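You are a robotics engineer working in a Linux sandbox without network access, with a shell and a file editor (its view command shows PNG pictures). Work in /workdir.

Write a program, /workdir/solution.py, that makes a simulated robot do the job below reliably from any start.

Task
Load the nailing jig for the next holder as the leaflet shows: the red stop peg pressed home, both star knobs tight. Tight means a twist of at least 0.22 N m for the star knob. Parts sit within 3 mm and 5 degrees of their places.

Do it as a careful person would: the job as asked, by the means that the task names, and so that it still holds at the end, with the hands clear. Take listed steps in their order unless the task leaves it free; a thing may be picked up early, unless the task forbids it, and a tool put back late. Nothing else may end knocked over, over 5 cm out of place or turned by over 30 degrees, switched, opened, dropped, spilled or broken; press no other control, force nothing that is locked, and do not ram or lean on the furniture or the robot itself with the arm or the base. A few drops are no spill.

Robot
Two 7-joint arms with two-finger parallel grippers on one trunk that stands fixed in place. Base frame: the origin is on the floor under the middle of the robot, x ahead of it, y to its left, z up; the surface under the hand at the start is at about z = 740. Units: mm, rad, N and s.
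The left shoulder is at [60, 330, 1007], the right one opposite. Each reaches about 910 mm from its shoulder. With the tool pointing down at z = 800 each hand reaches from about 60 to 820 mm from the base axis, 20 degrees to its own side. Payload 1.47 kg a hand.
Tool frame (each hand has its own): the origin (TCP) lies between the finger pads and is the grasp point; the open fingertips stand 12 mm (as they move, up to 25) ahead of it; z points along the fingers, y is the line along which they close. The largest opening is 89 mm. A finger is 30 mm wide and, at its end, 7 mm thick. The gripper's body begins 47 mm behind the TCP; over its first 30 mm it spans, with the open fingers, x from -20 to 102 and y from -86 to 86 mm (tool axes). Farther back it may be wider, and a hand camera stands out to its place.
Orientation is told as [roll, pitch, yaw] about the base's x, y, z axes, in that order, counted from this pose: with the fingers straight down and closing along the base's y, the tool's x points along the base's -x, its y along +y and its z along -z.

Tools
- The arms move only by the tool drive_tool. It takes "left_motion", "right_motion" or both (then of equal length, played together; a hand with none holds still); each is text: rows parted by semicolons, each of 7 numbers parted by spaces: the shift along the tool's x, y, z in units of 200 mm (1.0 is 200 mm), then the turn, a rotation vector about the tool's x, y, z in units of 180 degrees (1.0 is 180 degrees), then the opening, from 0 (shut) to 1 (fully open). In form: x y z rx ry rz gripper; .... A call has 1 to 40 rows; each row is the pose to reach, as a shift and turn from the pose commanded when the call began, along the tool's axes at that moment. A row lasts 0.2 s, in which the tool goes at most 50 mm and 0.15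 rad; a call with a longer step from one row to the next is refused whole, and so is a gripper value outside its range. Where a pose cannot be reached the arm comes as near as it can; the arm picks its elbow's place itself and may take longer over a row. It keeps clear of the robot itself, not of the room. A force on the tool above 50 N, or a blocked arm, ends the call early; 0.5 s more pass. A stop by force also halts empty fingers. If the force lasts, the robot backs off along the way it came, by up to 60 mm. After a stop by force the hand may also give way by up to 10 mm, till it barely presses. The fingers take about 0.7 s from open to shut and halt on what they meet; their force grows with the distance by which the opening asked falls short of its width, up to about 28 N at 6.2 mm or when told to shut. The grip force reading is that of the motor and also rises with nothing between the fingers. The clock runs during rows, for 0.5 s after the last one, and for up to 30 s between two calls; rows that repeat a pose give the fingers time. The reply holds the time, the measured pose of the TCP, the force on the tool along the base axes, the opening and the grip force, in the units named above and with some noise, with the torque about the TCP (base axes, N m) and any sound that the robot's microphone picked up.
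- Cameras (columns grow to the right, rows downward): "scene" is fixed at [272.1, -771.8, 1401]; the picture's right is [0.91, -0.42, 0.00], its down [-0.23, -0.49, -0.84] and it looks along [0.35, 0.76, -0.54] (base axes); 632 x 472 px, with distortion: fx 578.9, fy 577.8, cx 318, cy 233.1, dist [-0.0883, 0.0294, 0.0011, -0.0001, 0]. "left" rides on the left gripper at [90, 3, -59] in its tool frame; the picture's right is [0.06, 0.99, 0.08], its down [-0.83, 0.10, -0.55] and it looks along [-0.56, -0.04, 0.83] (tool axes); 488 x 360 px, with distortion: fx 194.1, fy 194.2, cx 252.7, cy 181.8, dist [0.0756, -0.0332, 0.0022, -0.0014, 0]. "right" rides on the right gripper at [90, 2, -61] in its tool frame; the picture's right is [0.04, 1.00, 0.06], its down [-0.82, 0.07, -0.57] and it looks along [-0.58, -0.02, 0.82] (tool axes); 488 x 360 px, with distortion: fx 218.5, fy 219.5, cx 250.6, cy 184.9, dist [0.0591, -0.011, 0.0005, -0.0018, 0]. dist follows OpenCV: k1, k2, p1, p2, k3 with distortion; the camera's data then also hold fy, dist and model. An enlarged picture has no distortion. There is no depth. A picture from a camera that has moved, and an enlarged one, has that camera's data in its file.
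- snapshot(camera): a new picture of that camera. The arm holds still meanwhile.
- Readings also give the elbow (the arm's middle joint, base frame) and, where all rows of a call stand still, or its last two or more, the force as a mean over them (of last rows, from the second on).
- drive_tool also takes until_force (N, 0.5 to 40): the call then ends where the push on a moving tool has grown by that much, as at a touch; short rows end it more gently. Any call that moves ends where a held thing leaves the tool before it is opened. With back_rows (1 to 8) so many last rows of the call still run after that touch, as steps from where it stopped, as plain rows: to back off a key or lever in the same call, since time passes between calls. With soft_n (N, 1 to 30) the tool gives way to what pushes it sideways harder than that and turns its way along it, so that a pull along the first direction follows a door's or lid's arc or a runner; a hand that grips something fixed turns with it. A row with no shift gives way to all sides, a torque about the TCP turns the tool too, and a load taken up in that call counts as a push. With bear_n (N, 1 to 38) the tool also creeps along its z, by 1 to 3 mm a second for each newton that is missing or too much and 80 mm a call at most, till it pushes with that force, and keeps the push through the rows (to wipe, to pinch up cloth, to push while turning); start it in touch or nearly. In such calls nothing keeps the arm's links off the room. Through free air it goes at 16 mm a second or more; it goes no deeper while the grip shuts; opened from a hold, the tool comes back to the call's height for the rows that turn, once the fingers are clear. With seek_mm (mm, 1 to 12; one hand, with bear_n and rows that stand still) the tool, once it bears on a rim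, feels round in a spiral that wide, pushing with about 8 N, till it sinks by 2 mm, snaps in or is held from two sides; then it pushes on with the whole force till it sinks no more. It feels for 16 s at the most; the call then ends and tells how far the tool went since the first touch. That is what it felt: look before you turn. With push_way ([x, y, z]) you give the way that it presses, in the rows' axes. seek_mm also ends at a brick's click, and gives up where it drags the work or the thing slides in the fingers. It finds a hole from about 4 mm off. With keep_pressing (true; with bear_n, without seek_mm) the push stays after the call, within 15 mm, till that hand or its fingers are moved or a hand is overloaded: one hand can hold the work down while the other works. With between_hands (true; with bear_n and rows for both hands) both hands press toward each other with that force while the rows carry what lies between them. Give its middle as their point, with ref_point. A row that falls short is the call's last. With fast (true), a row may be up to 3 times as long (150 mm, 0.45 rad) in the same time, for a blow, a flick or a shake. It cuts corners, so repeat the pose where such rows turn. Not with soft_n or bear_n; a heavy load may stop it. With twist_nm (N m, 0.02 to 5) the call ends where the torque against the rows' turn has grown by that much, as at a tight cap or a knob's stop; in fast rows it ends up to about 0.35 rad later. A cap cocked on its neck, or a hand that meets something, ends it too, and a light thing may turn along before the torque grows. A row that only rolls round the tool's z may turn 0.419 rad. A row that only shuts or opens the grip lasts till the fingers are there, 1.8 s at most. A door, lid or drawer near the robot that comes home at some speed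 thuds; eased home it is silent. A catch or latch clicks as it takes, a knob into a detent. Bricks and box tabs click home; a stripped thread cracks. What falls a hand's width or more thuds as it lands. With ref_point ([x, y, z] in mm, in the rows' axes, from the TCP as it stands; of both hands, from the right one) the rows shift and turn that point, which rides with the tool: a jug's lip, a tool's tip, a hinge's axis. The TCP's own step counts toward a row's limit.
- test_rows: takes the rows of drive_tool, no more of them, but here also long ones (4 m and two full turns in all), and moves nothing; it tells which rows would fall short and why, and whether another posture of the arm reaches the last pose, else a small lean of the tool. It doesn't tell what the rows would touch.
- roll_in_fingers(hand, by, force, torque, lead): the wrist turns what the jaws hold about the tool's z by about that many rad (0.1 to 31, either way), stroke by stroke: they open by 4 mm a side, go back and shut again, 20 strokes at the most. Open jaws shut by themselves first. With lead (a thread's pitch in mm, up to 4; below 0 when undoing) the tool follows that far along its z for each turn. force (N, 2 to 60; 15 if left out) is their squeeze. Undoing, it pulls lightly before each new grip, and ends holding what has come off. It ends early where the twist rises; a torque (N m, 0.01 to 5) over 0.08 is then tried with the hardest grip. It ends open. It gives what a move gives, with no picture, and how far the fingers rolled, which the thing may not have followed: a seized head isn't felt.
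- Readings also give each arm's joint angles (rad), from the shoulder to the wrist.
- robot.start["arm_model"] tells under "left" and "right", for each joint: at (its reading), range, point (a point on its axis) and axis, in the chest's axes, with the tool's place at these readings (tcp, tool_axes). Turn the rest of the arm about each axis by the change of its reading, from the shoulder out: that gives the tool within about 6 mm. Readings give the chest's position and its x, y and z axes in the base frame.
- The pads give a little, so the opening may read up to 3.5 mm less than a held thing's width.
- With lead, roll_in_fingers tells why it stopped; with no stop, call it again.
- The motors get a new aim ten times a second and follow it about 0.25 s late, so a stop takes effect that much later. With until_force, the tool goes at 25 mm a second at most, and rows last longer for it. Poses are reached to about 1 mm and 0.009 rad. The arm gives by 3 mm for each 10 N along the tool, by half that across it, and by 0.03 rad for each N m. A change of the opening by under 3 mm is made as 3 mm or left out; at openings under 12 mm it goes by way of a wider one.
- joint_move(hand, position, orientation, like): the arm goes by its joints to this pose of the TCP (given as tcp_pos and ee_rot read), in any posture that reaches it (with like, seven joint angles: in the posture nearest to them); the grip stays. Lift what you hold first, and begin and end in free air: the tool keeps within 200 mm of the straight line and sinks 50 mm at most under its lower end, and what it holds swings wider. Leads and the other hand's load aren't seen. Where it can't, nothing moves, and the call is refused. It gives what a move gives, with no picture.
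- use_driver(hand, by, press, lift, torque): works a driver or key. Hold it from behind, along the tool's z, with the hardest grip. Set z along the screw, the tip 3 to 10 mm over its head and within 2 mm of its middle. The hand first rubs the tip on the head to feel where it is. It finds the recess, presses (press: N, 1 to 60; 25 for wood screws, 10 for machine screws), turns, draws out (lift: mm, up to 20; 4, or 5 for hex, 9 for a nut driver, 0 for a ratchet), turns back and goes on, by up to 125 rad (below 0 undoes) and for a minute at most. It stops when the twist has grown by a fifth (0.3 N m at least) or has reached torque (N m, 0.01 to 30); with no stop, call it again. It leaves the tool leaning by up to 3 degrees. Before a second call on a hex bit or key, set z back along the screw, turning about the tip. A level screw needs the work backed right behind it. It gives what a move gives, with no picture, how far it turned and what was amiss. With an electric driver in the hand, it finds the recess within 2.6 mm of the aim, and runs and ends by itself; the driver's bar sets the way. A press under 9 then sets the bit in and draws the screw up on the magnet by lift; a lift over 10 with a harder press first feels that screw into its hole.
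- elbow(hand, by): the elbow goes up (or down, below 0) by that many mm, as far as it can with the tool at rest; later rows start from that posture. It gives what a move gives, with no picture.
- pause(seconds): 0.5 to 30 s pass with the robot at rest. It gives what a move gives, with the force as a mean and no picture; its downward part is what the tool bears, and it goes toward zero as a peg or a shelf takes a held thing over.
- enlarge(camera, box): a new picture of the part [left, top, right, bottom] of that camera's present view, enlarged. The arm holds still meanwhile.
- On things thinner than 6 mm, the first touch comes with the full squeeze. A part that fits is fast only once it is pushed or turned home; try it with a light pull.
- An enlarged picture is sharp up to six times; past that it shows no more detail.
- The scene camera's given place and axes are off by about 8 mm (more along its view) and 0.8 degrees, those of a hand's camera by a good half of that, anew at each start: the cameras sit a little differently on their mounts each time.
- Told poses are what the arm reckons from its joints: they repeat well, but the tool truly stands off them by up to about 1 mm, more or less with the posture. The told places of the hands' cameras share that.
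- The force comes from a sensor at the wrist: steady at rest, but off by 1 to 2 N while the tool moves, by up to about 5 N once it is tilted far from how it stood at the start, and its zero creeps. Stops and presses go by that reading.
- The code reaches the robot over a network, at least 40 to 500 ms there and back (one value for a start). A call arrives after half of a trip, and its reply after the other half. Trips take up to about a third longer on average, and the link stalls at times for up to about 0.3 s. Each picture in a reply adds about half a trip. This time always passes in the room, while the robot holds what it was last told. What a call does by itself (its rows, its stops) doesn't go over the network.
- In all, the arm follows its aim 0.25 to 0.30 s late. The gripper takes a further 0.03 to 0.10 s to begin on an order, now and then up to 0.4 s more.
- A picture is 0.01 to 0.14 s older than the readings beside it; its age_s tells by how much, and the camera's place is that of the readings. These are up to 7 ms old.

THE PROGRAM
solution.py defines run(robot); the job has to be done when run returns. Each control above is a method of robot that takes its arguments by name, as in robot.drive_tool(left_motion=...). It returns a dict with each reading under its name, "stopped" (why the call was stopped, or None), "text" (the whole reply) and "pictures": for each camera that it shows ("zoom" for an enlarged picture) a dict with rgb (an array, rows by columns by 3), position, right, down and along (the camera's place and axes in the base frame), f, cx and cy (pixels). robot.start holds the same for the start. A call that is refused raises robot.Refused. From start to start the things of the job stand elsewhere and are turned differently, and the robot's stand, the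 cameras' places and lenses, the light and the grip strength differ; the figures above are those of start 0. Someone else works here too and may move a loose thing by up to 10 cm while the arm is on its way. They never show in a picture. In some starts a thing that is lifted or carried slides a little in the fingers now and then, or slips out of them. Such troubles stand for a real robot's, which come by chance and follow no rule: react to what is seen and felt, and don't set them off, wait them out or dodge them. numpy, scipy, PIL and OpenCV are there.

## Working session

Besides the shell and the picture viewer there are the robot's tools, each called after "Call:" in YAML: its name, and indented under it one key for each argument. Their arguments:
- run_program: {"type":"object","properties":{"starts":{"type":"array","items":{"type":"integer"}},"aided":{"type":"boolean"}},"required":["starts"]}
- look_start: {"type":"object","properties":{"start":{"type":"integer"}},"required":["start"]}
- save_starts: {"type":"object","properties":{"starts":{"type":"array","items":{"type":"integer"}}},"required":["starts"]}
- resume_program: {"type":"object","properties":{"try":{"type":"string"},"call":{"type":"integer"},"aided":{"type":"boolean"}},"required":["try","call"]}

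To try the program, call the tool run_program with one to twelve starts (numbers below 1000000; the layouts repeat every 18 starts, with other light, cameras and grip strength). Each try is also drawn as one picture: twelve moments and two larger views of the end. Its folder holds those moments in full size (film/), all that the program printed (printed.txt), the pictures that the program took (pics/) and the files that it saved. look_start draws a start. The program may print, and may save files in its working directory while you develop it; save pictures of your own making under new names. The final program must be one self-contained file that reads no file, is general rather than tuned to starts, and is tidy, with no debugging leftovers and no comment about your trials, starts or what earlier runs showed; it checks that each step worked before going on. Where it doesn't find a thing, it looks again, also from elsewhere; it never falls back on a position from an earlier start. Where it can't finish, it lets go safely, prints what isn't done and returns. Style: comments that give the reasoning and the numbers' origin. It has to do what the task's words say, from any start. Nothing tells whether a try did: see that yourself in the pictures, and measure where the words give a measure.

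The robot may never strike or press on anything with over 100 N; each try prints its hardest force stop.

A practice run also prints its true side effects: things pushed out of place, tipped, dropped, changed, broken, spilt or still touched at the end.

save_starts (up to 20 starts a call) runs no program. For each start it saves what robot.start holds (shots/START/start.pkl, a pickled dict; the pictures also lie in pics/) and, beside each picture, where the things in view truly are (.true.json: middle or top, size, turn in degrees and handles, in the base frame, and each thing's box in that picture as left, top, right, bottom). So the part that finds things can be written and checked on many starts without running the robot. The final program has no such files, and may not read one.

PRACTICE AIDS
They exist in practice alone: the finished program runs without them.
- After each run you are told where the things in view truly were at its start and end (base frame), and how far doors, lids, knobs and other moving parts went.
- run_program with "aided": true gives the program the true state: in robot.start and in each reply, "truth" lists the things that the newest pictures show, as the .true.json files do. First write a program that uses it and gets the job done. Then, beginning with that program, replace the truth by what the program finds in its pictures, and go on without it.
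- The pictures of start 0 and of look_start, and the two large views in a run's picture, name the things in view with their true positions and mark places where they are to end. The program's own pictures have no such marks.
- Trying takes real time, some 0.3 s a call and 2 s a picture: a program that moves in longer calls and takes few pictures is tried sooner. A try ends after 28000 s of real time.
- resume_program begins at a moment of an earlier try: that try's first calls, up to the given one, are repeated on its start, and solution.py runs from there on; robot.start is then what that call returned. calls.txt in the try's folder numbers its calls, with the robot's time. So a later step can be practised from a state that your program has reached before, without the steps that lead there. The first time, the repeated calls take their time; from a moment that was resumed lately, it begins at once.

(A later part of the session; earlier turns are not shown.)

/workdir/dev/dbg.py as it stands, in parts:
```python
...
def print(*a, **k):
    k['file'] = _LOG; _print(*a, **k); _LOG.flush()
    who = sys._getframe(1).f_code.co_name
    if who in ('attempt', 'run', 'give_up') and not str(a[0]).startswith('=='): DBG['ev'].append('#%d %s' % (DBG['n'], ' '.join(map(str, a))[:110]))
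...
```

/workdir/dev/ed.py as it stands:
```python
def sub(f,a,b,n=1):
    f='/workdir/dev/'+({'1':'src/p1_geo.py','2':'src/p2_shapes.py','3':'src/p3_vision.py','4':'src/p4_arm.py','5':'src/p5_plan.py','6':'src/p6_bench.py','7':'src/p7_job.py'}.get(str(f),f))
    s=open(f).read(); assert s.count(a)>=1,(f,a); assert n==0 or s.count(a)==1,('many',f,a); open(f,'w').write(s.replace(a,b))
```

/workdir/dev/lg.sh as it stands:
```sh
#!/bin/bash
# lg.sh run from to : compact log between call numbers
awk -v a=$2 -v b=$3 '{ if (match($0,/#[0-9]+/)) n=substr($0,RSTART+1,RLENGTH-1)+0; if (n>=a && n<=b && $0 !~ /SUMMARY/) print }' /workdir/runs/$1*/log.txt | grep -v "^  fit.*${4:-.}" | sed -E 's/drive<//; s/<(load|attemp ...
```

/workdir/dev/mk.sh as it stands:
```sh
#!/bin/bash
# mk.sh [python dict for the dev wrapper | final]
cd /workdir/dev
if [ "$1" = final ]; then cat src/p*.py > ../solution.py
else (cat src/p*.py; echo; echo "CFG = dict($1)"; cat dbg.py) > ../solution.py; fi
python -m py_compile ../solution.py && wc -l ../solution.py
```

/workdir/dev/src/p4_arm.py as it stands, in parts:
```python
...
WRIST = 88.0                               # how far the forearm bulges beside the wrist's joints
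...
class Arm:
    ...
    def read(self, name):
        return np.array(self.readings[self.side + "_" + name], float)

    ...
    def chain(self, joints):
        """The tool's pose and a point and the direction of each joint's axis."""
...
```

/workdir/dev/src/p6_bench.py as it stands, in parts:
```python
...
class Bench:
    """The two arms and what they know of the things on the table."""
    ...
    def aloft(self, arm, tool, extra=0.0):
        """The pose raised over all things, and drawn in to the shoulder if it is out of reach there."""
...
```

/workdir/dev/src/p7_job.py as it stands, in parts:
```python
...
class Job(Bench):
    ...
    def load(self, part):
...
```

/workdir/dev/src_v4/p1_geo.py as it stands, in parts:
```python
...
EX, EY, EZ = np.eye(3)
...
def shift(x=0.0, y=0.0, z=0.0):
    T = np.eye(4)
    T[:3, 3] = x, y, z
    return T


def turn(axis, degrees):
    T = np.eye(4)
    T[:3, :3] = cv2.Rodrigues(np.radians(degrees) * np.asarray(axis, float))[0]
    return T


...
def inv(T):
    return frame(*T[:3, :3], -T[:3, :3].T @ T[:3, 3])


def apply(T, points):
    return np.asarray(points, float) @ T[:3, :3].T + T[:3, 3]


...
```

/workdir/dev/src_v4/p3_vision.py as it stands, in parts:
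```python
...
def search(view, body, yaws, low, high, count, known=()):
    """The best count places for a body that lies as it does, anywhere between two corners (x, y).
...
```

```bash
cd /workdir/dev; cat > t.py <<'E'
import pickle,sys,glob,json,numpy as np
src=''.join(open(f).read() for f in sorted(glob.glob('src/p*.py')))
exec(src)
np.set_printoptions(precision=0,suppress=True,linewidth=200)
print(open(glob.glob('/workdir/shots/0/pics/*scene*.true.json')[0]).read()[:600])
import re
for f in sorted(glob.glob('/workdir/runs/*/log.txt')):
    m=[l for l in open(f) if ' begin jig' in l]
    if not m: continue
    g=re.search(r'at \[(.*?)\] yaw (\S+)',m[0]); p=np.array(g.group(1).split(),float); yaw=float(g.group(2))
    W=shift(*p)@turn(EZ,yaw)@shift(-490)@turn(EY,90)
    print(f.split('/')[3],p,yaw,'shoulder',apply(inv(W),[60,330,1007])[2].round(),'wall y at x=450', (330+apply(inv(W),[450,330,1007])[2]).round())
E
python t.py
```

```text
{"time_s": 0.0, "things": [{"name": "side slat", "centre": [616.0, 279.0, 772.0], "size": [157.0, 8.0, 66.0], "yaw": -78.0, "tilt": 7, "foot_top_z": [729.0, 814.0], "box": [244, 164, 284, 215]}, {"name": "side slat", "centre": [572.0, 270.0, 772.0], "size": [157.0, 8.0, 66.0], "yaw": -78.0, "tilt": 7, "foot_top_z": [729.0, 814.0], "box": [238, 179, 266, 221]}, {"name": "tapered core", "centre": [560.0, -251.0, 769.0], "size": [121.0, 77.0, 59.0], "yaw": -83.0, "tilt": 0, "foot_top_z": [740.0, 798.0], "box": [306, 331, 392, 419]}, {"name": "face slat", "centre": [661.0, 287.0, 790.0], "size": [
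016_start2 [657.  11. 762.] -89.37 shoulder 164.0 wall y at x=450 498.0
016_start4 [676. -66. 755.] -96.36 shoulder 164.0 wall y at x=450 451.0
016_start6 [674.  39. 748.] -88.06 shoulder 178.0 wall y at x=450 521.0
017_start0 [652.  -4. 756.] -91.25 shoulder 169.0 wall y at x=450 490.0
017_start2 [657.  11. 762.] -89.28 shoulder 163.0 wall y at x=450 498.0
017_start4 [676. -67. 756.] -96.32 shoulder 163.0 wall y at x=450 450.0
017_start5 [664. -22. 757.] -93.35 shoulder 174.0 wall y at x=450 481.0
018_start4 [676. -67. 756.] -96.64 shoulder 167.0 wall y at x=450 452.0
019_start0 [652.  -4. 756.] -91.27 shoulder 169.0 wall y at x=450 490.0
019_start13 [663. -70. 763.] -96.73 shoulder 164.0 wall y at x=450 448.0
019_start14 [673.  54. 768.] -85.43 shoulder 166.0 wall y at x=450 527.0
019_start15 [672. -30. 766.] -91.97 shoulder 151.0 wall y at x=450 467.0
019_start16 [688.   7. 760.] -89.12 shoulder 157.0 wall y at x=450 493.0
019_start17 [672.   2. 756.] -90.08 shoulder 163.0 wall y at x=450 493.0
019_start19 [671.  29. 760.] -89.54 shoulder 184.0 wall y at x=450 517.0
019_start5 [664. -22. 758.] -93.37 shoulder 174.0 wall y at x=450 481.0
021_start1 [671.  30. 759.] -88.15 shoulder 171.0 wall y at x=450 513.0
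021_start13 [662. -70. 764.] -97.06 shoulder 167.0 wall y at x=450 449.0
021_start16 [688.   6. 759.] -89.38 shoulder 160.0 wall y at x=450 494.0
021_start2 [657.  11. 762.] -89.17 shoulder 162.0 wall y at x=450 498.0
026_start21 [656.  26. 752.] -88.13 shoulder 167.0 wall y at x=450 510.0
026_start24 [673.  39. 749.] -87.91 shoulder 177.0 wall y at x=450 521.0
026_start25 [677. -16. 762.] -92.26 shoulder 169.0 wall y at x=450 483.0
026_start26 [652.   6. 764.] -89.67 shoulder 162.0 wall y at x=450 494.0
026_start28 [655.  32. 759.] -88.63 shoulder 177.0 wall y at x=450 517.0
026_start30 [653. -40. 751.] -93.2 shoulder 153.0 wall y at x=450 462.0
```

```bash
cd /workdir/dev; cat > e.py <<'E'
from ed import sub
sub(4,'clear = apply(inv(self.wall), points)[:, 2].min() > WRIST','clear = apply(inv(self.wall), points[4:])[:, 2].min() > WRIST')
E
python e.py; cat > t.py <<'E'
import pickle,sys,glob,numpy as np
src=''.join(open(f).read() for f in sorted(glob.glob('src/p*.py')))
exec(src)
np.set_printoptions(precision=1,suppress=True,linewidth=200)
for n in range(18):
    st=pickle.load(open(f'/workdir/shots/{n}/start.pkl','rb'))
    class R:
        start=st
        def snapshot(self,camera): return dict(st)
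    b=Bench(R())
    out=[]
    for a in b.arms:
        T,pts,ax=a.chain(a.read('joint angles'))
        out.append((b.aloft(a,a.aim)-a.aim)[:3,3])
    print(n,out, b.left.chain(b.left.read('joint angles'))[1][:,1])
E
python t.py; ./mk.sh ""; grep -n "stopped" ../runs/026_start26/log.txt | grep -v TOUCH | cut -c1-400
```

```text
0 [array([0., 0., 0.]), array([0., 0., 0.])] [329.9 329.9 397.6 367.1 151.7 151.7 103.8]
1 [array([0., 0., 0.]), array([0., 0., 0.])] [330.  330.  396.  365.6 151.7 151.7 104.5]
2 [array([0., 0., 0.]), array([0., 0., 0.])] [330.1 330.1 369.4 349.1 206.1 206.1 174.8]
3 [array([0., 0., 0.]), array([0., 0., 0.])] [330.  330.  400.1 378.3 213.1 213.1 175.7]
4 [array([0., 0., 0.]), array([0., 0., 0.])] [330.  330.  409.3 379.8 170.4 170.4 123.2]
5 [array([0., 0., 0.]), array([0., 0., 0.])] [330.  330.  373.8 348.8 173.9 173.9 134.7]
6 [array([0., 0., 0.]), array([0., 0., 0.])] [330.  330.  395.5 376.5 230.5 230.5 197.2]
7 [array([0., 0., 0.]), array([0., 0., 0.])] [329.9 329.9 409.  379.7 167.3 167.3 119.8]
8 [array([0., 0., 0.]), array([0., 0., 0.])] [330.  330.  424.8 393.7 171.7 171.7 120.7]
9 [array([0., 0., 0.]), array([0., 0., 0.])] [330.1 330.1 389.6 358.6 144.6 144.6  97.1]
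10 [array([0., 0., 0.]), array([0., 0., 0.])] [329.9 329.9 403.3 373.2 158.8 158.8 111.1]
11 [array([0., 0., 0.]), array([0., 0., 0.])] [329.9 329.9 410.8 381.6 170.4 170.4 123. ]
12 [array([0., 0., 0.]), array([0., 0., 0.])] [330.  330.  327.  297.6 102.3 102.3  59.5]
13 [array([0., 0., 0.]), array([0., 0., 0.])] [330.  330.  348.4 322.4 146.6 146.6 108.1]
14 [array([0., 0., 0.]), array([0., 0., 0.])] [329.9 329.9 421.4 393.3 183.4 183.4 135.9]
15 [array([0., 0., 0.]), array([0., 0., 0.])] [329.9 329.9 412.8 383.7 169.8 169.8 122.1]
16 [array([0., 0., 0.]), array([0., 0., 0.])] [330.  330.  405.4 377.8 176.6 176.6 132. ]
17 [array([0., 0., 0.]), array([0., 0., 0.])] [330.  330.  396.3 366.2 160.  160.  113.3]
2079 ../solution.py
230:   #242 t432 l drive<press<attempt<_dattempt [595.    5.5 868.1] yaw -74.5 tilt 0.2 F [0.2 0.3 0.2] M [-0.03  0.05  0.  ] op 0.0 gf 19.4  heard: snap | stops so far: 1, the hardest at 50 N | stopped in row 3 (left hand): the force on the tool passed its limit at 50 N (the readings are from after the stop); the commanded pose is now the measured one
305:   #315 t702 l tighten<attempt<_dattempt<run [652.5  73.4 880.1] yaw 54.0 tilt 0.7 F [0.4 0.1 0.2] M [-0.02  0.07  0.01] op 49.7 gf 0.0 {'by': 25.0, 'torque': 0.33, 'lead': np.float64(1.4112618039678027)} stops so far: 1, the hardest at 50 N | fingers rolled: 15.027 | strokes: 7 | stopped: the twist at the wrist rose to the torque asked for
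348:   #355 t924 r tighten<attempt<_dattempt<run [651.8 -62.8 877. ] yaw 109.9 tilt 0.3 F [-0.5  0.   0.7] M [ 0.02 -0.09  0.01] op 49.7 gf 0.0 {'by': 25.0, 'torque': 0.33, 'lead': np.float64(1.4112618039678027)} stops so far: 1, the hardest at 50 N | fingers rolled: 14.853 | strokes: 7 | stopped: the twist at the wrist rose to the torque asked for
362:   #367 t957 l tighten<attempt<_dattempt<run [651.   74.3 874. ] yaw -65.5 tilt 0.4 F [0.2 0.  0.3] M [0.   0.04 0.02] op 49.3 gf 0.0 {'by': 25.0, 'torque': 0.33, 'lead': np.float64(1.4112618039678027)} stops so far: 1, the hardest at 50 N | fingers rolled: 0.017 | strokes: 2 | stopped: the twist at the wrist rose to the torque asked for
376:   #379 t995 r tighten<attempt<_dattempt<run [652.9 -63.3 875. ] yaw -10.4 tilt 0.5 F [-0.4 -0.1  0.8] M [ 0.03 -0.08  0.01] op 50.4 gf 0.1 {'by': 25.0, 'torque': 0.33, 'lead': np.float64(1.4112618039678027)} stops so far: 1, the hardest at 50 N | fingers rolled: 0.017 | strokes: 2 | stopped: the twist at the wrist rose to the torque asked for
```

```bash
cd /workdir/dev; ./lg.sh 026_start26 222 250
```

```text
 see #222 measure peg 0.66 at [593.6 4.8 780.5] yaw 0.5 moved [0.48 0.02 -0.04] [0.06 -0.33 0.02] 
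 #223 t396 r go<lower [590.7 4.8 860.6] yaw 0.5 tilt 9.8 F [-0.5 -0.1 0.5] op 36.0 uf8 
 #224 t399 r feel<lower [591.1 4.6 849.6] yaw 0.5 tilt 10.1 F [1.3 0. 0.6] op 36.0 uf8 r14 TOUCH
 #225 t401 r open_to<release [590.1 4.8 849.7] yaw 0.6 tilt 9.6 F [-0.4 -0.2 0.6] op 61.2 
 #226 t403 r go<release [583.2 4.7 889.3] yaw 0.6 tilt 9.6 F [-0.3 0.1 0.5] op 61.2 
 see #230 examine peg 0.67 at [594.2 4.7 769.3] yaw 0.6 moved [-1.29 -0.42 0.11] [-0.23 0.99 0.18] 
 EXAMINE #230 stop peg (array([-0.04, 0.21, 5.43]), '0.5')
== step 6 press the stop peg home call #230 cpu 45
 #231 t407 r go<travel<park [583.4 4.6 903.9] yaw 0.6 tilt 9.6 F [-0.6 -0.3 0.3] op 61.2 
 #232 t414 r swing<travel<park<visit [450.2 -249.7 1069.6] yaw 44.9 tilt 27.9 F [-0.8 -0.3 0.9] op 61.2 
 #233 t417 l swing<travel<visit<press [594.1 5.4 907.2] yaw -74.6 tilt 0.3 F [0.5 0. -0.2] op 21.2 
 #234 t419 l open_to<press [594. 4.4 905.7] yaw -74.6 tilt 0.4 F [0. 0.3 -0.2] op 0.0 
 #235 t421 l go<press [594.2 5.2 881.] yaw -74.6 tilt 0.4 F [0.2 0.1 -0.2] op 0.0 uf3 
 #236 t424 l feel<press [594.8 4.9 873.6] yaw -74.6 tilt 0.4 F [0. 0.6 0.5] op 0.0 uf3 r8 TOUCH
 #237 t425 l rest_force<press [593.9 4.7 873.8] yaw -74.6 tilt 0.4 F [0.2 0.2 -0.3] op 0.0 
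 #238 t427 l press [594.2 4.7 873.6] yaw -74.6 tilt 0.2 F [-0.1 0.8 3.9] op 0.0 
 #239 t428 l press [594.5 4.5 873.4] yaw -74.6 tilt 0.0 F [-2.3 2. 9.2] op 0.0 
 #240 t430 l press [594.7 4.3 873.1] yaw -74.6 tilt 0.1 F [-3.8 2.2 12.8] op 0.0 
 #241 t431 l press [594.7 4.2 872.1] yaw -74.6 tilt 0.2 F [-3.8 2.5 15.9] op 0.0 
 #242 t432 l press [595. 5.5 868.1] yaw -74.5 tilt 0.2 F [0.2 0.3 0.2] op 0.0 heard: snap | stops so far: 1, the hardest at 50 N | r3 the force on the tool passed its limit at 50 N (the readings are from after 
 #243 t434 l go<press [596.9 3.9 885.3] yaw -74.5 tilt 0.2 F [0.2 0.3 -0.2] op 0.0 stops so far: 1, the hardest at 50 N
 #244 t435 l go<press [593.5 4.2 906.8] yaw -74.5 tilt 0.2 F [0.5 0.4 -0.1] op 0.0 stops so far: 1, the hardest at 50 N
 #245 t437 l open_to<press [593.5 4.1 906.9] yaw -74.6 tilt 0.2 F [0.3 0.2 -0.2] op 60.5 stops so far: 1, the hardest at 50 N
 see #249 examine peg 0.68 at [593.3 5.3 764.1] yaw 1.3 moved [0.05 0.19 -5.41] [0.23 0.1 0.53] 
 EXAMINE #249 stop peg (array([-0.24, 0.21, 0.02]), '0.7')
== step 7 seat the nail guide call #249 cpu 46
 WAY straight ('right', 'cost 0.7', 'w 16.9 op 40.9', 'tips', array([0. , 0. , 9.1]), 'tilt 0 yaw -73') cpu 0.1
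 #250 t443 l swing<travel<park<pick [449.7 249.7 1069.4] yaw -45.1 tilt 28.0 F [0.2 0.1 0.4] op 60.5 stops so far: 1, the hardest at 50 N
```

Call:
run_program:
  starts: [20,22,27,29,31,37,32,33,34,35,23,18]

```text
start 20: the program ran to its end; ended at 926 s after 392 calls; force stops 0; side effects: none; picture: runs/027_start20/film.png
truly, at the start (base frame, mm): side slat middle [583.0, 296.0, 774.0], turned -87.0 degrees; side slat middle [539.0, 294.0, 774.0], turned -87.0 degrees; tapered core middle [518.0, -234.0, 771.0], turned -81.0 degrees; face slat middle [628.0, 297.0, 791.0], turned -87.0 degrees; nail guide middle [727.0, -285.0, 756.0], turned -84.0 degrees; stop peg middle [482.0, 123.0, 799.0], turned -17.0 degrees; star knob middle [482.0, -19.0, 751.0], turned -91.0 degrees; star knob middle [604.0, -230.0, 751.0], turned -105.0 degrees; peg block middle [482.0, 123.0, 753.0], turned -126.0 degrees; slat stand middle [583.0, 295.0, 754.0], turned -87.0 degrees
truly, at the end (base frame, mm): side slat middle [620.0, 11.0, 801.0], turned -85.0 degrees; side slat middle [694.0, 11.0, 801.0], turned -94.0 degrees; tapered core middle [657.0, 11.0, 789.0], turned -90.0 degrees; face slat middle [658.0, 12.0, 837.0], turned -89.0 degrees; nail guide middle [656.0, 11.0, 854.0], turned -89.0 degrees; stop peg middle [596.0, 10.0, 795.0], turned 42.0 degrees; star knob middle [656.0, 81.0, 855.0], turned 75.0 degrees; star knob middle [658.0, -61.0, 855.0], turned 68.0 degrees; peg block middle [481.0, 122.0, 753.0], turned -126.0 degrees; slat stand middle [581.0, 295.0, 754.0], turned -87.0 degrees
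steps 14 calls 392 cpu 145 | #392 The jig is loaded.

start 22: the program ran to its end; ended at 906 s after 406 calls; force stops 0; side effects: none; picture: runs/027_start22/film.png
truly, at the start (base frame, mm): side slat middle [673.0, 186.0, 771.0], turned -96.0 degrees; side slat middle [717.0, 180.0, 771.0], turned 84.0 degrees; tapered core middle [517.0, -302.0, 768.0], turned -135.0 degrees; face slat middle [628.0, 191.0, 788.0], turned 84.0 degrees; nail guide middle [709.0, -330.0, 753.0], turned -115.0 degrees; stop peg middle [532.0, 121.0, 796.0], turned 51.0 degrees; star knob middle [492.0, -40.0, 748.0], turned -114.0 degrees; star knob middle [514.0, -137.0, 748.0], turned -91.0 degrees; peg block middle [532.0, 121.0, 750.0], turned -124.0 degrees
truly, at the end (base frame, mm): side slat middle [713.0, -71.0, 798.0], turned -101.0 degrees; side slat middle [638.0, -63.0, 798.0], turned -92.0 degrees; tapered core middle [676.0, -67.0, 786.0], turned -96.0 degrees; face slat middle [676.0, -67.0, 834.0], turned -96.0 degrees; nail guide middle [674.0, -68.0, 852.0], turned -96.0 degrees; stop peg middle [614.0, -61.0, 792.0], turned 44.0 degrees; star knob middle [684.0, 4.0, 853.0], turned -47.0 degrees; star knob middle [667.0, -139.0, 853.0], turned -113.0 degrees; peg block middle [531.0, 121.0, 750.0], turned -124.0 degrees; slat stand middle [673.0, 186.0, 751.0], turned -96.0 degrees
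steps 14 calls 406 cpu 148 | #406 The jig is loaded.

start 27: the program ran to its end; ended at 916 s after 450 calls; force stops 0; side effects: none; picture: runs/027_start27/film.png
truly, at the start (base frame, mm): side slat middle [653.0, 180.0, 776.0], turned -112.0 degrees; side slat middle [696.0, 161.0, 776.0], turned 68.0 degrees; tapered core middle [508.0, -288.0, 774.0], turned -95.0 degrees; face slat middle [611.0, 198.0, 795.0], turned 68.0 degrees; nail guide middle [657.0, -292.0, 758.0], turned -90.0 degrees; stop peg middle [511.0, 14.0, 803.0], turned 178.0 degrees; star knob middle [453.0, -52.0, 753.0], turned -105.0 degrees; star knob middle [422.0, -152.0, 753.0], turned -77.0 degrees; peg block middle [511.0, 14.0, 755.0], turned -107.0 degrees; slat stand middle [653.0, 179.0, 756.0], turned -112.0 degrees
truly, at the end (base frame, mm): side slat middle [686.0, -64.0, 804.0], turned -101.0 degrees; side slat middle [610.0, -56.0, 804.0], turned -91.0 degrees; tapered core middle [648.0, -60.0, 792.0], turned -96.0 degrees; face slat middle [648.0, -61.0, 842.0], turned -96.0 degrees; nail guide middle [647.0, -61.0, 860.0], turned -96.0 degrees; stop peg middle [584.0, -54.0, 798.0], turned 108.0 degrees; star knob middle [655.0, 13.0, 861.0], turned -51.0 degrees; star knob middle [640.0, -134.0, 861.0], turned 15.0 degrees; slat stand middle [653.0, 179.0, 756.0], turned -112.0 degrees; peg block middle [511.0, 14.0, 755.0], turned -107.0 degrees
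steps 14 calls 450 cpu 87 | #209 SLIP at [512.  14. 977.] | #209 Could not seat the stop peg: it has slipped out of the fingers. | #450 The jig is loaded.

start 29: the program ran to its end; ended at 1307 s after 523 calls; force stops 0; side effects: none; picture: runs/027_start29/film.png
truly, at the start (base frame, mm): side slat middle [596.0, 242.0, 767.0], turned 62.0 degrees; side slat middle [522.0, 283.0, 767.0], turned -118.0 degrees; tapered core middle [529.0, -230.0, 764.0], turned -102.0 degrees; face slat middle [559.0, 263.0, 783.0], turned 62.0 degrees; nail guide middle [707.0, -275.0, 750.0], turned -79.0 degrees; stop peg middle [460.0, 16.0, 790.0], turned 80.0 degrees; star knob middle [481.0, -39.0, 745.0], turned -71.0 degrees; star knob middle [449.0, -111.0, 745.0], turned -84.0 degrees; peg block middle [460.0, 16.0, 747.0], turned -84.0 degrees; slat stand middle [559.0, 263.0, 748.0], turned -118.0 degrees
truly, at the end (base frame, mm): side slat middle [625.0, -12.0, 792.0], turned -87.0 degrees; side slat middle [694.0, -14.0, 792.0], turned -97.0 degrees; tapered core middle [659.0, -14.0, 781.0], turned -92.0 degrees; face slat middle [660.0, -13.0, 826.0], turned -92.0 degrees; nail guide middle [659.0, -13.0, 843.0], turned -92.0 degrees; stop peg middle [602.0, -12.0, 787.0], turned 78.0 degrees; star knob middle [661.0, 53.0, 843.0], turned 35.0 degrees; star knob middle [658.0, -81.0, 843.0], turned -22.0 degrees; slat stand middle [558.0, 263.0, 748.0], turned -117.0 degrees; peg block middle [459.0, 15.0, 747.0], turned -84.0 degrees
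steps 14 calls 523 cpu 146 | #166 Could not seat the face slat: the other hand does not see it. | #174 Could not seat the face slat: the other hand does not see it. | #249 Could not seat the face slat: it is no longer where it was. | #377 Could not seat the nail guide: it is no longer where it was. | #523 The jig is loaded.

start 31: the program ran to its end; ended at 987 s after 448 calls; force stops 0; side effects: none; picture: runs/027_start31/film.png
truly, at the start (base frame, mm): side slat middle [644.0, 223.0, 777.0], turned -68.0 degrees; side slat middle [688.0, 240.0, 777.0], turned 112.0 degrees; tapered core middle [469.0, -276.0, 774.0], turned -111.0 degrees; face slat middle [602.0, 206.0, 795.0], turned 112.0 degrees; nail guide middle [671.0, -345.0, 759.0], turned -98.0 degrees; stop peg middle [508.0, 59.0, 803.0], turned -37.0 degrees; star knob middle [502.0, -56.0, 753.0], turned -105.0 degrees; star knob middle [467.0, -168.0, 753.0], turned -108.0 degrees; peg block middle [508.0, 59.0, 756.0], turned -96.0 degrees
truly, at the end (base frame, mm): side slat middle [702.0, -72.0, 805.0], turned -101.0 degrees; side slat middle [625.0, -64.0, 805.0], turned -92.0 degrees; tapered core middle [663.0, -69.0, 793.0], turned -97.0 degrees; face slat middle [663.0, -70.0, 842.0], turned -96.0 degrees; nail guide middle [663.0, -68.0, 861.0], turned -97.0 degrees; stop peg middle [599.0, -62.0, 799.0], turned -45.0 degrees; star knob middle [671.0, 5.0, 861.0], turned -53.0 degrees; star knob middle [655.0, -142.0, 861.0], turned -56.0 degrees; slat stand middle [644.0, 222.0, 757.0], turned -68.0 degrees; peg block middle [508.0, 59.0, 756.0], turned -96.0 degrees
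steps 14 calls 448 cpu 153 | #207 Could not seat the face slat: it has slid too far to be seated in the way that was meant. | #213 Could not seat the face slat: as it was held it could not be seated. | #448 The jig is loaded.

start 37: the program ran to its end; ended at 984 s after 437 calls; force stops 0; side effects: none; picture: runs/027_start37/film.png
truly, at the start (base frame, mm): side slat middle [597.0, 304.0, 772.0], turned -70.0 degrees; side slat middle [638.0, 318.0, 772.0], turned 110.0 degrees; tapered core middle [535.0, -209.0, 769.0], turned -56.0 degrees; face slat middle [556.0, 289.0, 789.0], turned 110.0 degrees; nail guide middle [708.0, -209.0, 755.0], turned -99.0 degrees; stop peg middle [509.0, 168.0, 796.0], turned -156.0 degrees; star knob middle [491.0, -23.0, 750.0], turned -94.0 degrees; star knob middle [506.0, -111.0, 750.0], turned -90.0 degrees; peg block middle [509.0, 168.0, 752.0], turned -61.0 degrees
truly, at the end (base frame, mm): side slat middle [635.0, 30.0, 798.0], turned -84.0 degrees; side slat middle [707.0, 31.0, 798.0], turned -94.0 degrees; tapered core middle [671.0, 30.0, 787.0], turned -89.0 degrees; face slat middle [672.0, 30.0, 833.0], turned -89.0 degrees; nail guide middle [670.0, 30.0, 850.0], turned -89.0 degrees; stop peg middle [612.0, 28.0, 792.0], turned -99.0 degrees; star knob middle [670.0, 99.0, 851.0], turned -59.0 degrees; star knob middle [673.0, -40.0, 851.0], turned -68.0 degrees; peg block middle [509.0, 168.0, 752.0], turned -61.0 degrees; slat stand middle [595.0, 303.0, 753.0], turned -71.0 degrees
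steps 14 calls 437 cpu 88 | #53 Could not seat the core: it is no longer where it was. | #437 The jig is loaded.

start 32: the program ran to its end; ended at 1035 s after 458 calls; force stops 0; side effects: none; picture: runs/027_start32/film.png
truly, at the start (base frame, mm): side slat middle [657.0, 327.0, 779.0], turned 92.0 degrees; side slat middle [570.0, 326.0, 779.0], turned -88.0 degrees; tapered core middle [597.0, -177.0, 777.0], turned -82.0 degrees; face slat middle [613.0, 327.0, 796.0], turned 92.0 degrees; nail guide middle [760.0, -233.0, 762.0], turned -116.0 degrees; stop peg middle [532.0, 145.0, 804.0], turned -40.0 degrees; star knob middle [517.0, -16.0, 757.0], turned -78.0 degrees; star knob middle [484.0, -111.0, 757.0], turned -98.0 degrees; peg block middle [532.0, 145.0, 760.0], turned -43.0 degrees; slat stand middle [613.0, 327.0, 761.0], turned -88.0 degrees
truly, at the end (base frame, mm): side slat middle [711.0, 57.0, 805.0], turned -91.0 degrees; side slat middle [638.0, 52.0, 805.0], turned -81.0 degrees; tapered core middle [675.0, 54.0, 794.0], turned -86.0 degrees; face slat middle [675.0, 54.0, 841.0], turned -86.0 degrees; nail guide middle [674.0, 53.0, 858.0], turned -86.0 degrees; stop peg middle [615.0, 49.0, 800.0], turned 24.0 degrees; star knob middle [679.0, -15.0, 858.0], turned -151.0 degrees; star knob middle [669.0, 122.0, 858.0], turned -151.0 degrees; peg block middle [533.0, 145.0, 760.0], turned -43.0 degrees; slat stand middle [611.0, 327.0, 761.0], turned -89.0 degrees
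steps 14 calls 458 cpu 104 | #301 Could not seat the left knob: it is no longer where it was. | #357 Could not seat the right knob: the fingers met something. | #371 Could not seat the right knob: the fingers met something. | #385 Could not seat the right knob: the fingers met something. | #458 The jig is loaded.

start 33: the program ran to its end; ended at 1036 s after 413 calls; force stops 0; side effects: none; picture: runs/027_start33/film.png
truly, at the start (base frame, mm): side slat middle [682.0, 247.0, 778.0], turned -111.0 degrees; side slat middle [604.0, 278.0, 778.0], turned -111.0 degrees; tapered core middle [526.0, -290.0, 776.0], turned -93.0 degrees; face slat middle [642.0, 261.0, 795.0], turned -111.0 degrees; nail guide middle [703.0, -281.0, 762.0], turned -59.0 degrees; stop peg middle [482.0, 89.0, 802.0], turned 84.0 degrees; star knob middle [500.0, -30.0, 757.0], turned -133.0 degrees; star knob middle [483.0, -99.0, 757.0], turned -98.0 degrees; peg block middle [482.0, 89.0, 759.0], turned -103.0 degrees; slat stand middle [642.0, 262.0, 760.0], turned -111.0 degrees
truly, at the end (base frame, mm): side slat middle [637.0, -29.0, 804.0], turned -88.0 degrees; side slat middle [707.0, -32.0, 804.0], turned -97.0 degrees; tapered core middle [672.0, -32.0, 793.0], turned -93.0 degrees; face slat middle [672.0, -31.0, 838.0], turned -93.0 degrees; nail guide middle [671.0, -31.0, 855.0], turned -93.0 degrees; stop peg middle [614.0, -29.0, 799.0], turned 80.0 degrees; star knob middle [669.0, -98.0, 855.0], turned 123.0 degrees; star knob middle [675.0, 36.0, 855.0], turned -109.0 degrees; peg block middle [481.0, 89.0, 759.0], turned -103.0 degrees; slat stand middle [642.0, 262.0, 760.0], turned -111.0 degrees
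steps 14 calls 413 cpu 109 | #298 Could not seat the left knob: it is no longer where it was. | #413 The jig is loaded.

start 34: the program ran to its end; ended at 955 s after 398 calls; force stops 0; side effects: none; picture: runs/027_start34/film.png
truly, at the start (base frame, mm): side slat middle [701.0, 253.0, 771.0], turned -118.0 degrees; side slat middle [663.0, 273.0, 771.0], turned -118.0 degrees; tapered core middle [577.0, -196.0, 769.0], turned -90.0 degrees; face slat middle [738.0, 232.0, 788.0], turned -118.0 degrees; nail guide middle [743.0, -204.0, 755.0], turned -88.0 degrees; stop peg middle [552.0, 140.0, 795.0], turned 79.0 degrees; star knob middle [533.0, 3.0, 750.0], turned -93.0 degrees; star knob middle [507.0, -108.0, 750.0], turned -124.0 degrees; peg block middle [552.0, 140.0, 752.0], turned -49.0 degrees
truly, at the end (base frame, mm): side slat middle [651.0, 6.0, 797.0], turned -84.0 degrees; side slat middle [722.0, 8.0, 797.0], turned -94.0 degrees; tapered core middle [686.0, 7.0, 786.0], turned -89.0 degrees; face slat middle [687.0, 7.0, 832.0], turned -89.0 degrees; nail guide middle [686.0, 7.0, 848.0], turned -89.0 degrees; stop peg middle [628.0, 6.0, 792.0], turned 136.0 degrees; star knob middle [686.0, 74.0, 849.0], turned -55.0 degrees; star knob middle [687.0, -61.0, 849.0], turned -63.0 degrees; peg block middle [552.0, 140.0, 752.0], turned -49.0 degrees; slat stand middle [700.0, 252.0, 753.0], turned -116.0 degrees
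steps 14 calls 398 cpu 92 | #398 The jig is loaded.

start 35: the program ran to its end; ended at 1056 s after 442 calls; force stops 0; side effects: none; picture: runs/027_start35/film.png
truly, at the start (base frame, mm): side slat middle [748.0, 257.0, 771.0], turned 75.0 degrees; side slat middle [704.0, 268.0, 771.0], turned 75.0 degrees; tapered core middle [563.0, -223.0, 769.0], turned -87.0 degrees; face slat middle [661.0, 279.0, 789.0], turned -105.0 degrees; nail guide middle [730.0, -235.0, 754.0], turned -67.0 degrees; stop peg middle [531.0, 65.0, 797.0], turned -44.0 degrees; star knob middle [507.0, 8.0, 748.0], turned -118.0 degrees; star knob middle [492.0, -73.0, 748.0], turned -142.0 degrees; peg block middle [531.0, 65.0, 751.0], turned -96.0 degrees; slat stand middle [705.0, 269.0, 752.0], turned -105.0 degrees
truly, at the end (base frame, mm): side slat middle [710.0, 3.0, 798.0], turned -95.0 degrees; side slat middle [635.0, 3.0, 798.0], turned -85.0 degrees; tapered core middle [672.0, 2.0, 787.0], turned -90.0 degrees; face slat middle [673.0, 3.0, 835.0], turned -90.0 degrees; nail guide middle [671.0, 3.0, 853.0], turned -90.0 degrees; stop peg middle [610.0, 3.0, 793.0], turned -52.0 degrees; star knob middle [672.0, 75.0, 853.0], turned 73.0 degrees; star knob middle [672.0, -69.0, 853.0], turned 13.0 degrees; peg block middle [531.0, 65.0, 751.0], turned -96.0 degrees; slat stand middle [704.0, 270.0, 752.0], turned -105.0 degrees
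steps 14 calls 442 cpu 94 | #191 Could not seat the face slat: it has slid too far to be seated in the way that was meant. | #197 Could not seat the face slat: as it was held it could not be seated. | #442 The jig is loaded.

start 23: the program ran to its end; ended at 881 s after 393 calls; force stops 0; side effects: none; picture: runs/027_start23/film.png
truly, at the start (base frame, mm): side slat middle [701.0, 236.0, 771.0], turned -91.0 degrees; side slat middle [614.0, 238.0, 771.0], turned -91.0 degrees; tapered core middle [582.0, -315.0, 769.0], turned -107.0 degrees; face slat middle [657.0, 236.0, 788.0], turned -91.0 degrees; nail guide middle [720.0, -287.0, 754.0], turned -79.0 degrees; stop peg middle [486.0, 107.0, 796.0], turned 165.0 degrees; star knob middle [496.0, -22.0, 749.0], turned -81.0 degrees; star knob middle [479.0, -117.0, 749.0], turned -70.0 degrees; peg block middle [486.0, 107.0, 751.0], turned -126.0 degrees
truly, at the end (base frame, mm): side slat middle [701.0, -23.0, 798.0], turned -98.0 degrees; side slat middle [628.0, -19.0, 798.0], turned -88.0 degrees; tapered core middle [664.0, -22.0, 786.0], turned -93.0 degrees; face slat middle [665.0, -21.0, 833.0], turned -93.0 degrees; nail guide middle [664.0, -22.0, 850.0], turned -93.0 degrees; stop peg middle [604.0, -18.0, 792.0], turned 161.0 degrees; star knob middle [668.0, 48.0, 850.0], turned -135.0 degrees; star knob middle [660.0, -91.0, 850.0], turned -141.0 degrees; peg block middle [486.0, 107.0, 751.0], turned -126.0 degrees; slat stand middle [657.0, 236.0, 752.0], turned -91.0 degrees
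steps 14 calls 393 cpu 91 | #393 The jig is loaded.

start 18: the program ran to its end; ended at 957 s after 419 calls; force stops 0; side effects: none; picture: runs/027_start18/film.png
truly, at the start (base frame, mm): side slat middle [616.0, 279.0, 772.0], turned -78.0 degrees; side slat middle [572.0, 270.0, 772.0], turned -78.0 degrees; tapered core middle [560.0, -251.0, 769.0], turned -83.0 degrees; face slat middle [661.0, 287.0, 790.0], turned -78.0 degrees; nail guide middle [689.0, -293.0, 754.0], turned -99.0 degrees; stop peg middle [476.0, 114.0, 797.0], turned 86.0 degrees; star knob middle [465.0, 6.0, 748.0], turned -91.0 degrees; star knob middle [467.0, -121.0, 748.0], turned -114.0 degrees; peg block middle [476.0, 114.0, 751.0], turned -60.0 degrees; slat stand middle [616.0, 278.0, 752.0], turned -78.0 degrees
truly, at the end (base frame, mm): side slat middle [615.0, -5.0, 800.0], turned -87.0 degrees; side slat middle [690.0, -5.0, 799.0], turned -96.0 degrees; tapered core middle [652.0, -4.0, 787.0], turned -92.0 degrees; face slat middle [653.0, -4.0, 836.0], turned -91.0 degrees; nail guide middle [652.0, -4.0, 854.0], turned -91.0 degrees; stop peg middle [590.0, -3.0, 793.0], turned 143.0 degrees; star knob middle [654.0, 68.0, 855.0], turned 0.0 degrees; star knob middle [650.0, -78.0, 855.0], turned 0.0 degrees; peg block middle [476.0, 114.0, 751.0], turned -60.0 degrees; slat stand middle [614.0, 279.0, 752.0], turned -80.0 degrees
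steps 14 calls 419 cpu 87 | #301 Could not seat the left knob: it is no longer where it was. | #419 The jig is loaded.
```

```bash
cd /workdir/dev; ./lg.sh 027_start29 140 260
```

```text
 see #143 examine side 0.73 at [624.4 -13.5 795.6] yaw -86.1 moved [-0.08 -0.11 0.13] [0.35 0.1 -0.19] 
 EXAMINE #143 near side slat (array([0.51, 0.74, -0.4]), '0.5')
== step 4 seat the face slat call #143 cpu 25
 WAY straight None cpu 0.1
 WAY roundabout ('left', 'cost 1.9', 'w 7.0 op 31.0', 'tips', array([-46.5, 20.7, 0.]), 'tilt 1 yaw -117') cpu 13.5
 #144 t294 l go<travel<pick [624.4 -13.6 894.9] yaw -86.6 tilt 0.1 F [0. -0.1 -0.4] op 31.3 
 #145 t297 l swing<travel<pick<fetch [537.9 224.4 896.2] yaw -117.3 tilt 0.3 F [-0.2 -0.2 -0.8] op 31.3 
 #146 t298 l open_to<pick<fetch [538.2 224.4 895.4] yaw -117.3 tilt 0.4 F [-0.2 -0.1 -0.5] op 31.3 
 #147 t302 l go<size_up<pick [466.9 260.9 895.7] yaw -117.3 tilt 0.3 F [-0.1 0.3 -0.3] op 31.3 uf8 
 #149 t305 l go<size_up<pick [537.8 223.8 895.8] yaw -117.3 tilt 0.5 F [0.3 0. -0.4] op 31.3 
 see #151 sight face 0.82 at [558.3 264.3 782.] yaw 62.8 moved [-0.02 0.47 -0.19] [-0.93 0.29 -0.13] 
 #152 t308 l go<take<pick [536.7 224.6 865.7] yaw -117.3 tilt 0.9 F [-0.2 0. -0.2] op 31.3 uf5 
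 see #154 sight face 0.84 at [559.9 267.9 783.] yaw 63.0 moved [3.84 1.32 -0.19] [-0.14 0.21 0.02] 
 #155 t311 l go<take<pick [538.8 229.1 862.3] yaw -116.8 tilt 0.9 F [0. -0.1 -0.4] op 31.3 uf5 
 #156 t314 l feel<take<pick [539. 228.6 832.5] yaw -116.9 tilt 0.9 F [0.4 -0.2 -0.2] op 31.3 uf5 
 #157 t316 l open_to<take<pick [539.1 228.8 832.8] yaw -116.9 tilt 0.9 F [0.3 0. -0.1] op 6.8 
 #158 t319 l go<pick<fetch [540. 227.8 872.9] yaw -116.9 tilt 0.9 F [-0.1 -0.1 -1.] op 6.8 uf35 
 WAY placing None cpu 0.0
 WAY passing ('right', 'cost 1.1', 'w 78.3 op 88.8', 'tips', array([10., 0., -2.]), 'tilt 46 yaw -4') cpu 4.2
 #159 t325 l go<travel<visit [539.6 227.9 959.3] yaw -116.9 tilt 0.9 F [0.1 -0.3 -0.6] op 6.8 
 #160 t326 l go<travel<visit [538.5 228.1 996.9] yaw -116.9 tilt 0.8 F [0. -0.1 -0.4] op 6.8 
 #161 t330 l swing<travel<visit<hand_over [495.9 34. 975.1] yaw -179.9 tilt 43.9 F [-0.9 0.1 -0.3] op 6.8 
 #162 t331 l go<hand_over [495.6 34.3 943.8] yaw -179.8 tilt 43.8 F [-0.4 0.1 -0.5] op 6.8 
 #163 t333 r open_to<hand_over [450. -250. 1069.8] yaw 45.0 tilt 28.0 F [1.1 -0.8 -0.4] op 88.7 
 #164 t335 r swing<hand_over [550.2 -89.6 993.] yaw -3.7 tilt 46.0 F [2.3 -1.7 -0.5] op 88.7 
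 see #166 sight face 0.20 at [537. 1. 910.5] yaw -6.4 moved [-3.21 2.24 1.07] [0.04 0.03 -4.55] 
Could not seat the face slat: the other hand does not see it.
 #167 t338 l recover<run [495.6 34.4 943.5] yaw -179.8 tilt 43.8 F [-0.7 0.3 -0.3] op 6.8 {'seconds': 1.5} 
 #168 t341 r go<recover [550.2 -125.8 1027.8] yaw -3.8 tilt 46.0 F [2.4 -1.5 -0.2] op 88.7 uf10 
== step 4 seat the face slat call #168 cpu 44
 WAY placing None cpu 0.0
 WAY passing ('right', 'cost 1.2', 'w 78.3 op 88.8', 'tips', array([10., 0., -2.]), 'tilt 46 yaw -4') cpu 4.0
 #169 t348 r swing<travel<park<visit [449.6 -249.9 1069.8] yaw 44.9 tilt 28.0 F [1.2 -0.5 -0.3] op 88.7 
 #170 t349 l go<hand_over [495.8 34.3 943.3] yaw 179.7 tilt 44.2 F [-0.7 -0.2 -0.4] op 6.8 
 #171 t350 r open_to<hand_over [450. -249.5 1069.9] yaw 44.9 tilt 27.9 F [1.2 -1. -0.2] op 88.7 
 #172 t353 r swing<hand_over [549.8 -90.5 992.7] yaw -3.7 tilt 45.8 F [2.1 -1.4 -0.1] op 88.7 
 see #174 sight face 0.15 at [536.9 -0.2 907.8] yaw -10.0 moved [-2.71 0.52 0.12] [-0.16 0.66 -9.39] 
Could not seat the face slat: the other hand does not see it.
 #175 t356 l recover<run [495.7 34.4 943.2] yaw 179.6 tilt 44.2 F [-1. 0.1 -0.3] op 6.8 {'seconds': 1.5} 
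 #176 t360 r go<recover [550.1 -125.8 1027.6] yaw -3.7 tilt 45.8 F [2.1 -1.5 0.] op 88.7 uf10 
 #177 t363 r swing<travel<park<visit [449.7 -250.1 1069.9] yaw 45.3 tilt 28.0 F [0.9 -0.5 -0.1] op 88.7 
 #178 t364 l go<travel<visit [495.7 34.7 975.9] yaw 179.7 tilt 44.2 F [-1. 0.1 0.1] op 6.8 
 #179 t367 l swing<travel<visit<put_down [539.1 229.3 997.8] yaw -117.0 tilt 1.0 F [0.1 0.1 -0.7] op 6.8 
 #180 t373 l go<put_down<recover [539.3 228.6 872.8] yaw -117.2 tilt 1.0 F [-0.1 0.3 -0.7] op 6.8 uf4 
 #181 t375 l feel<put_down<recover [539.9 228.4 866.4] yaw -117.1 tilt 1.1 F [0.3 0.3 0.3] op 6.8 uf4 r8 TOUCH
 #182 t377 l open_to<release<put_down [539.9 228.4 866.3] yaw -117.1 tilt 1.1 F [0. 0.3 -0.2] op 30.7 
 #183 t379 l go<release<put_down [538.7 228.7 906.2] yaw -117.1 tilt 1.1 F [-0.2 0.3 -0.4] op 30.7 
== step 4 seat the face slat call #183 cpu 48
 #184 t385 l swing<travel<visit<scour [546.6 250.6 946.3] yaw 21.7 tilt 0.1 F [-0.2 0.2 -0.3] op 30.7 
 #185 t386 l go<scour<stock [546.6 250.4 946.2] yaw 21.7 tilt 0.1 F [-0.1 0.3 -0.3] op 30.7 
 #187 t388 l go<scour<stock [574.9 261.8 945.8] yaw 21.7 tilt 0.2 F [0.1 0.1 -0.5] op 30.7 
 #189 t390 l go<scour<stock [535.5 278. 945.4] yaw 21.7 tilt 0.2 F [0.1 0. -0.5] op 30.7 
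 #191 t392 l go<scour<stock [518.6 239.4 945.5] yaw 21.7 tilt 0.0 F [-0.2 0.3 -0.2] op 30.7 
 #193 t395 l go<scour<stock [557.5 222. 945.4] yaw 21.6 tilt 0.2 F [0.2 0. -0.7] op 30.7 
 #195 t399 l swing<travel<visit<scour [586.6 220.1 946.2] yaw 19.3 tilt 0.2 F [0.1 0.4 -0.3] op 30.7 
 #196 t400 l go<scour<stock [586.2 219.9 946.1] yaw 19.3 tilt 0.2 F [-0.1 0.5 -0.4] op 30.7 
 #198 t402 l go<scour<stock [614. 229.7 946.3] yaw 19.3 tilt 0.2 F [0.2 0.1 -0.2] op 30.7 
 #200 t405 l go<scour<stock [575.5 249. 945.1] yaw 18.8 tilt 0.2 F [-0.1 0.2 -0.2] op 30.7 
 #202 t407 l go<scour<stock [557.3 210.4 945.2] yaw 18.7 tilt 0.1 F [0.2 0.8 -0.5] op 30.7 
 #204 t409 l go<scour<stock [595.9 191.8 945.9] yaw 18.7 tilt 0.2 F [0.1 0.2 -0.4] op 30.7 
 #206 t416 l swing<travel<visit<scour [454.8 220.9 945.9] yaw 15.6 tilt 0.3 F [0.3 0.4 -0.5] op 30.7 
 #207 t417 l go<scour<stock [455.3 220.9 945.9] yaw 15.6 tilt 0.2 F [0.3 0.4 -0.4] op 30.7 
 #209 t419 l go<scour<stock [484.4 229.8 945.8] yaw 15.6 tilt 0.2 F [-0.1 0.1 -0.6] op 30.7 
 #211 t421 l go<scour<stock [447.8 249.7 946.2] yaw 15.6 tilt 0.3 F [0.3 0.2 -0.3] op 30.7 
 #213 t423 l go<scour<stock [426.4 212.4 946.] yaw 15.6 tilt 0.2 F [-0.1 0.7 -0.6] op 30.7 
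 #215 t425 l go<scour<stock [464. 192.1 945.2] yaw 15.6 tilt 0.4 F [0.1 0.4 -0.8] op 30.7 
 see #216 scour face 0.32 at [542.1 232.2 797.1] yaw 62.4 moved [542.14 232.25 797.13] [-85.69 -40.49 57.56] 
 see #218 sight face 0.32 at [540.5 231.9 797.7] yaw 62.3 moved [-1.13 -0.34 1.3] [0.76 0.09 0.11] 
 #219 t437 l swing<travel<visit<survey [480.3 269.7 1059.7] yaw -25.0 tilt 0.3 F [0. 0.3 -0.4] op 30.7 
 see #221 sight rack 0.65 at [558.1 263.6 735.1] yaw -116.9 moved [-0.72 1.33 -0.7] [0.28 0.24 -0.1] 
 #224 t443 l swing<travel<park<visit [449.4 249.8 1070.1] yaw -45.1 tilt 28.1 F [0.4 -0.3 -0.3] op 30.7 
 #225 t445 r swing<travel<visit<survey [480.6 -270.2 1059.6] yaw 24.9 tilt 0.1 F [0. 0.1 -0.2] op 88.7 
 see #227 sight rack 0.08 at [489.1 -282.2 735.7] yaw 179.0 moved [-0.49 0.05 0.06] [-0.01 0.05 -0.13] 
 see #228 sight rack 0.08 at [489.3 -266.1 735.7] yaw 179.0 moved [-0.51 0.03 0.05] [-0. 0.05 -0.13] 
 see #229 sight rack 0.11 at [503.9 -392.9 735.8] yaw -91.0 moved [-0.68 1.89 0.06] [-0. 0.04 0.01] 
 see #230 sight rack 0.18 at [487.1 -386.6 735.7] yaw 179.0 moved [-0.41 0.28 0.04] [0. -0.06 -0.03] 
 #231 t451 r swing<travel<park<visit [450.1 -250.4 1069.9] yaw 45.2 tilt 28.0 F [0.8 -0.8 -0.2] op 88.7 
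 #232 t458 l swing<travel<visit<scour [586. 250.2 945.1] yaw 22.2 tilt 0.1 F [0.1 0.1 -0.2] op 30.7 
 #233 t459 l go<scour<stock [585.9 250.2 946.3] yaw 22.2 tilt 0.1 F [0.2 0.2 -0.5] op 30.7 
 #235 t461 l go<scour<stock [613.8 261.7 946.1] yaw 22.2 tilt 0.1 F [0.2 0.2 0.2] op 30.7 
 #237 t463 l go<scour<stock [574.9 277.8 945.4] yaw 22.2 tilt 0.1 F [0.1 -0.2 -0.6] op 30.7 
 #239 t465 l go<scour<stock [558.2 239.6 946.1] yaw 22.2 tilt 0.0 F [0.3 0.5 -0.2] op 30.7 
 #241 t467 l go<scour<stock [597.2 222.3 945.7] yaw 22.2 tilt 0.1 F [0.3 0.9 -0.3] op 30.7 
 see #242 scour face 0.48 at [564.2 230.9 800.3] yaw -119.6 moved [564.16 230.92 800.31] [-56.34 50.63 -116.09] 
 see #244 sight face 0.46 at [562.4 229.5 802.3] yaw -119.2 moved [2.64 -1.36 -0.17] [-1.47 -0.13 0.36] 
 WAY straight ('right', 'cost 6.5', 'w 69.4 op 88.8', 'tips', array([64. , 0. , 5.5]), 'tilt 55 yaw 35') cpu 8.3
 #245 t487 l swing<travel<park<pick [449.5 250.2 1069.8] yaw -45.3 tilt 28.1 F [0.2 -0.1 0.] op 30.7 
 #246 t490 r swing<travel<pick<fetch [555.6 144.1 920.1] yaw 34.8 tilt 55.3 F [1.8 -0.8 -0.6] op 88.7 
 #247 t492 r open_to<pick<fetch [555.5 144. 920.5] yaw 34.8 tilt 55.2 F [2.1 -0.7 -0.2] op 88.7 
 see #249 sight face 0.19 at [562.9 229.7 801.4] yaw -118.6 moved [-0.65 -0.73 0.03] [-0.55 0.36 -0.5] 
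Could not seat the face slat: it is no longer where it was.
 #250 t495 l recover<run [450.2 250.1 1070.] yaw -44.9 tilt 28.1 F [0. -0.2 0.2] op 30.7 {'seconds': 1.5} 
 #251 t498 r go<recover [580.4 111.3 948.7] yaw 34.8 tilt 55.2 F [2.1 -0.7 -0.6] op 88.7 uf10 
== step 4 seat the face slat call #251 cpu 74
 #252 t502 r swing<travel<park<visit [450. -250.1 1069.6] yaw 44.9 tilt 28.0 F [0.9 -0.7 -0.1] op 88.7 
 #253 t508 l swing<travel<visit<scour [549.2 224.9 946.2] yaw 18.5 tilt 0.2 F [0.4 0.2 -0.2] op 30.7 
 #254 t509 l go<scour<stock [549.1 224.9 946.4] yaw 18.6 tilt 0.3 F [0.4 0.4 -0.2] op 30.7 
 #256 t511 l go<scour<stock [577.1 235.2 945.5] yaw 18.6 tilt 0.2 F [0. -0.1 -0.2] op 30.7 
 #258 t514 l go<scour<stock [538.9 253.2 945.7] yaw 18.6 tilt 0.2 F [0.1 -0.1 -0.7] op 30.7 
 #260 t516 l go<scour<stock [519.9 215. 946.2] yaw 18.6 tilt 0.3 F [0.2 0.3 -0.4] op 30.7 
```

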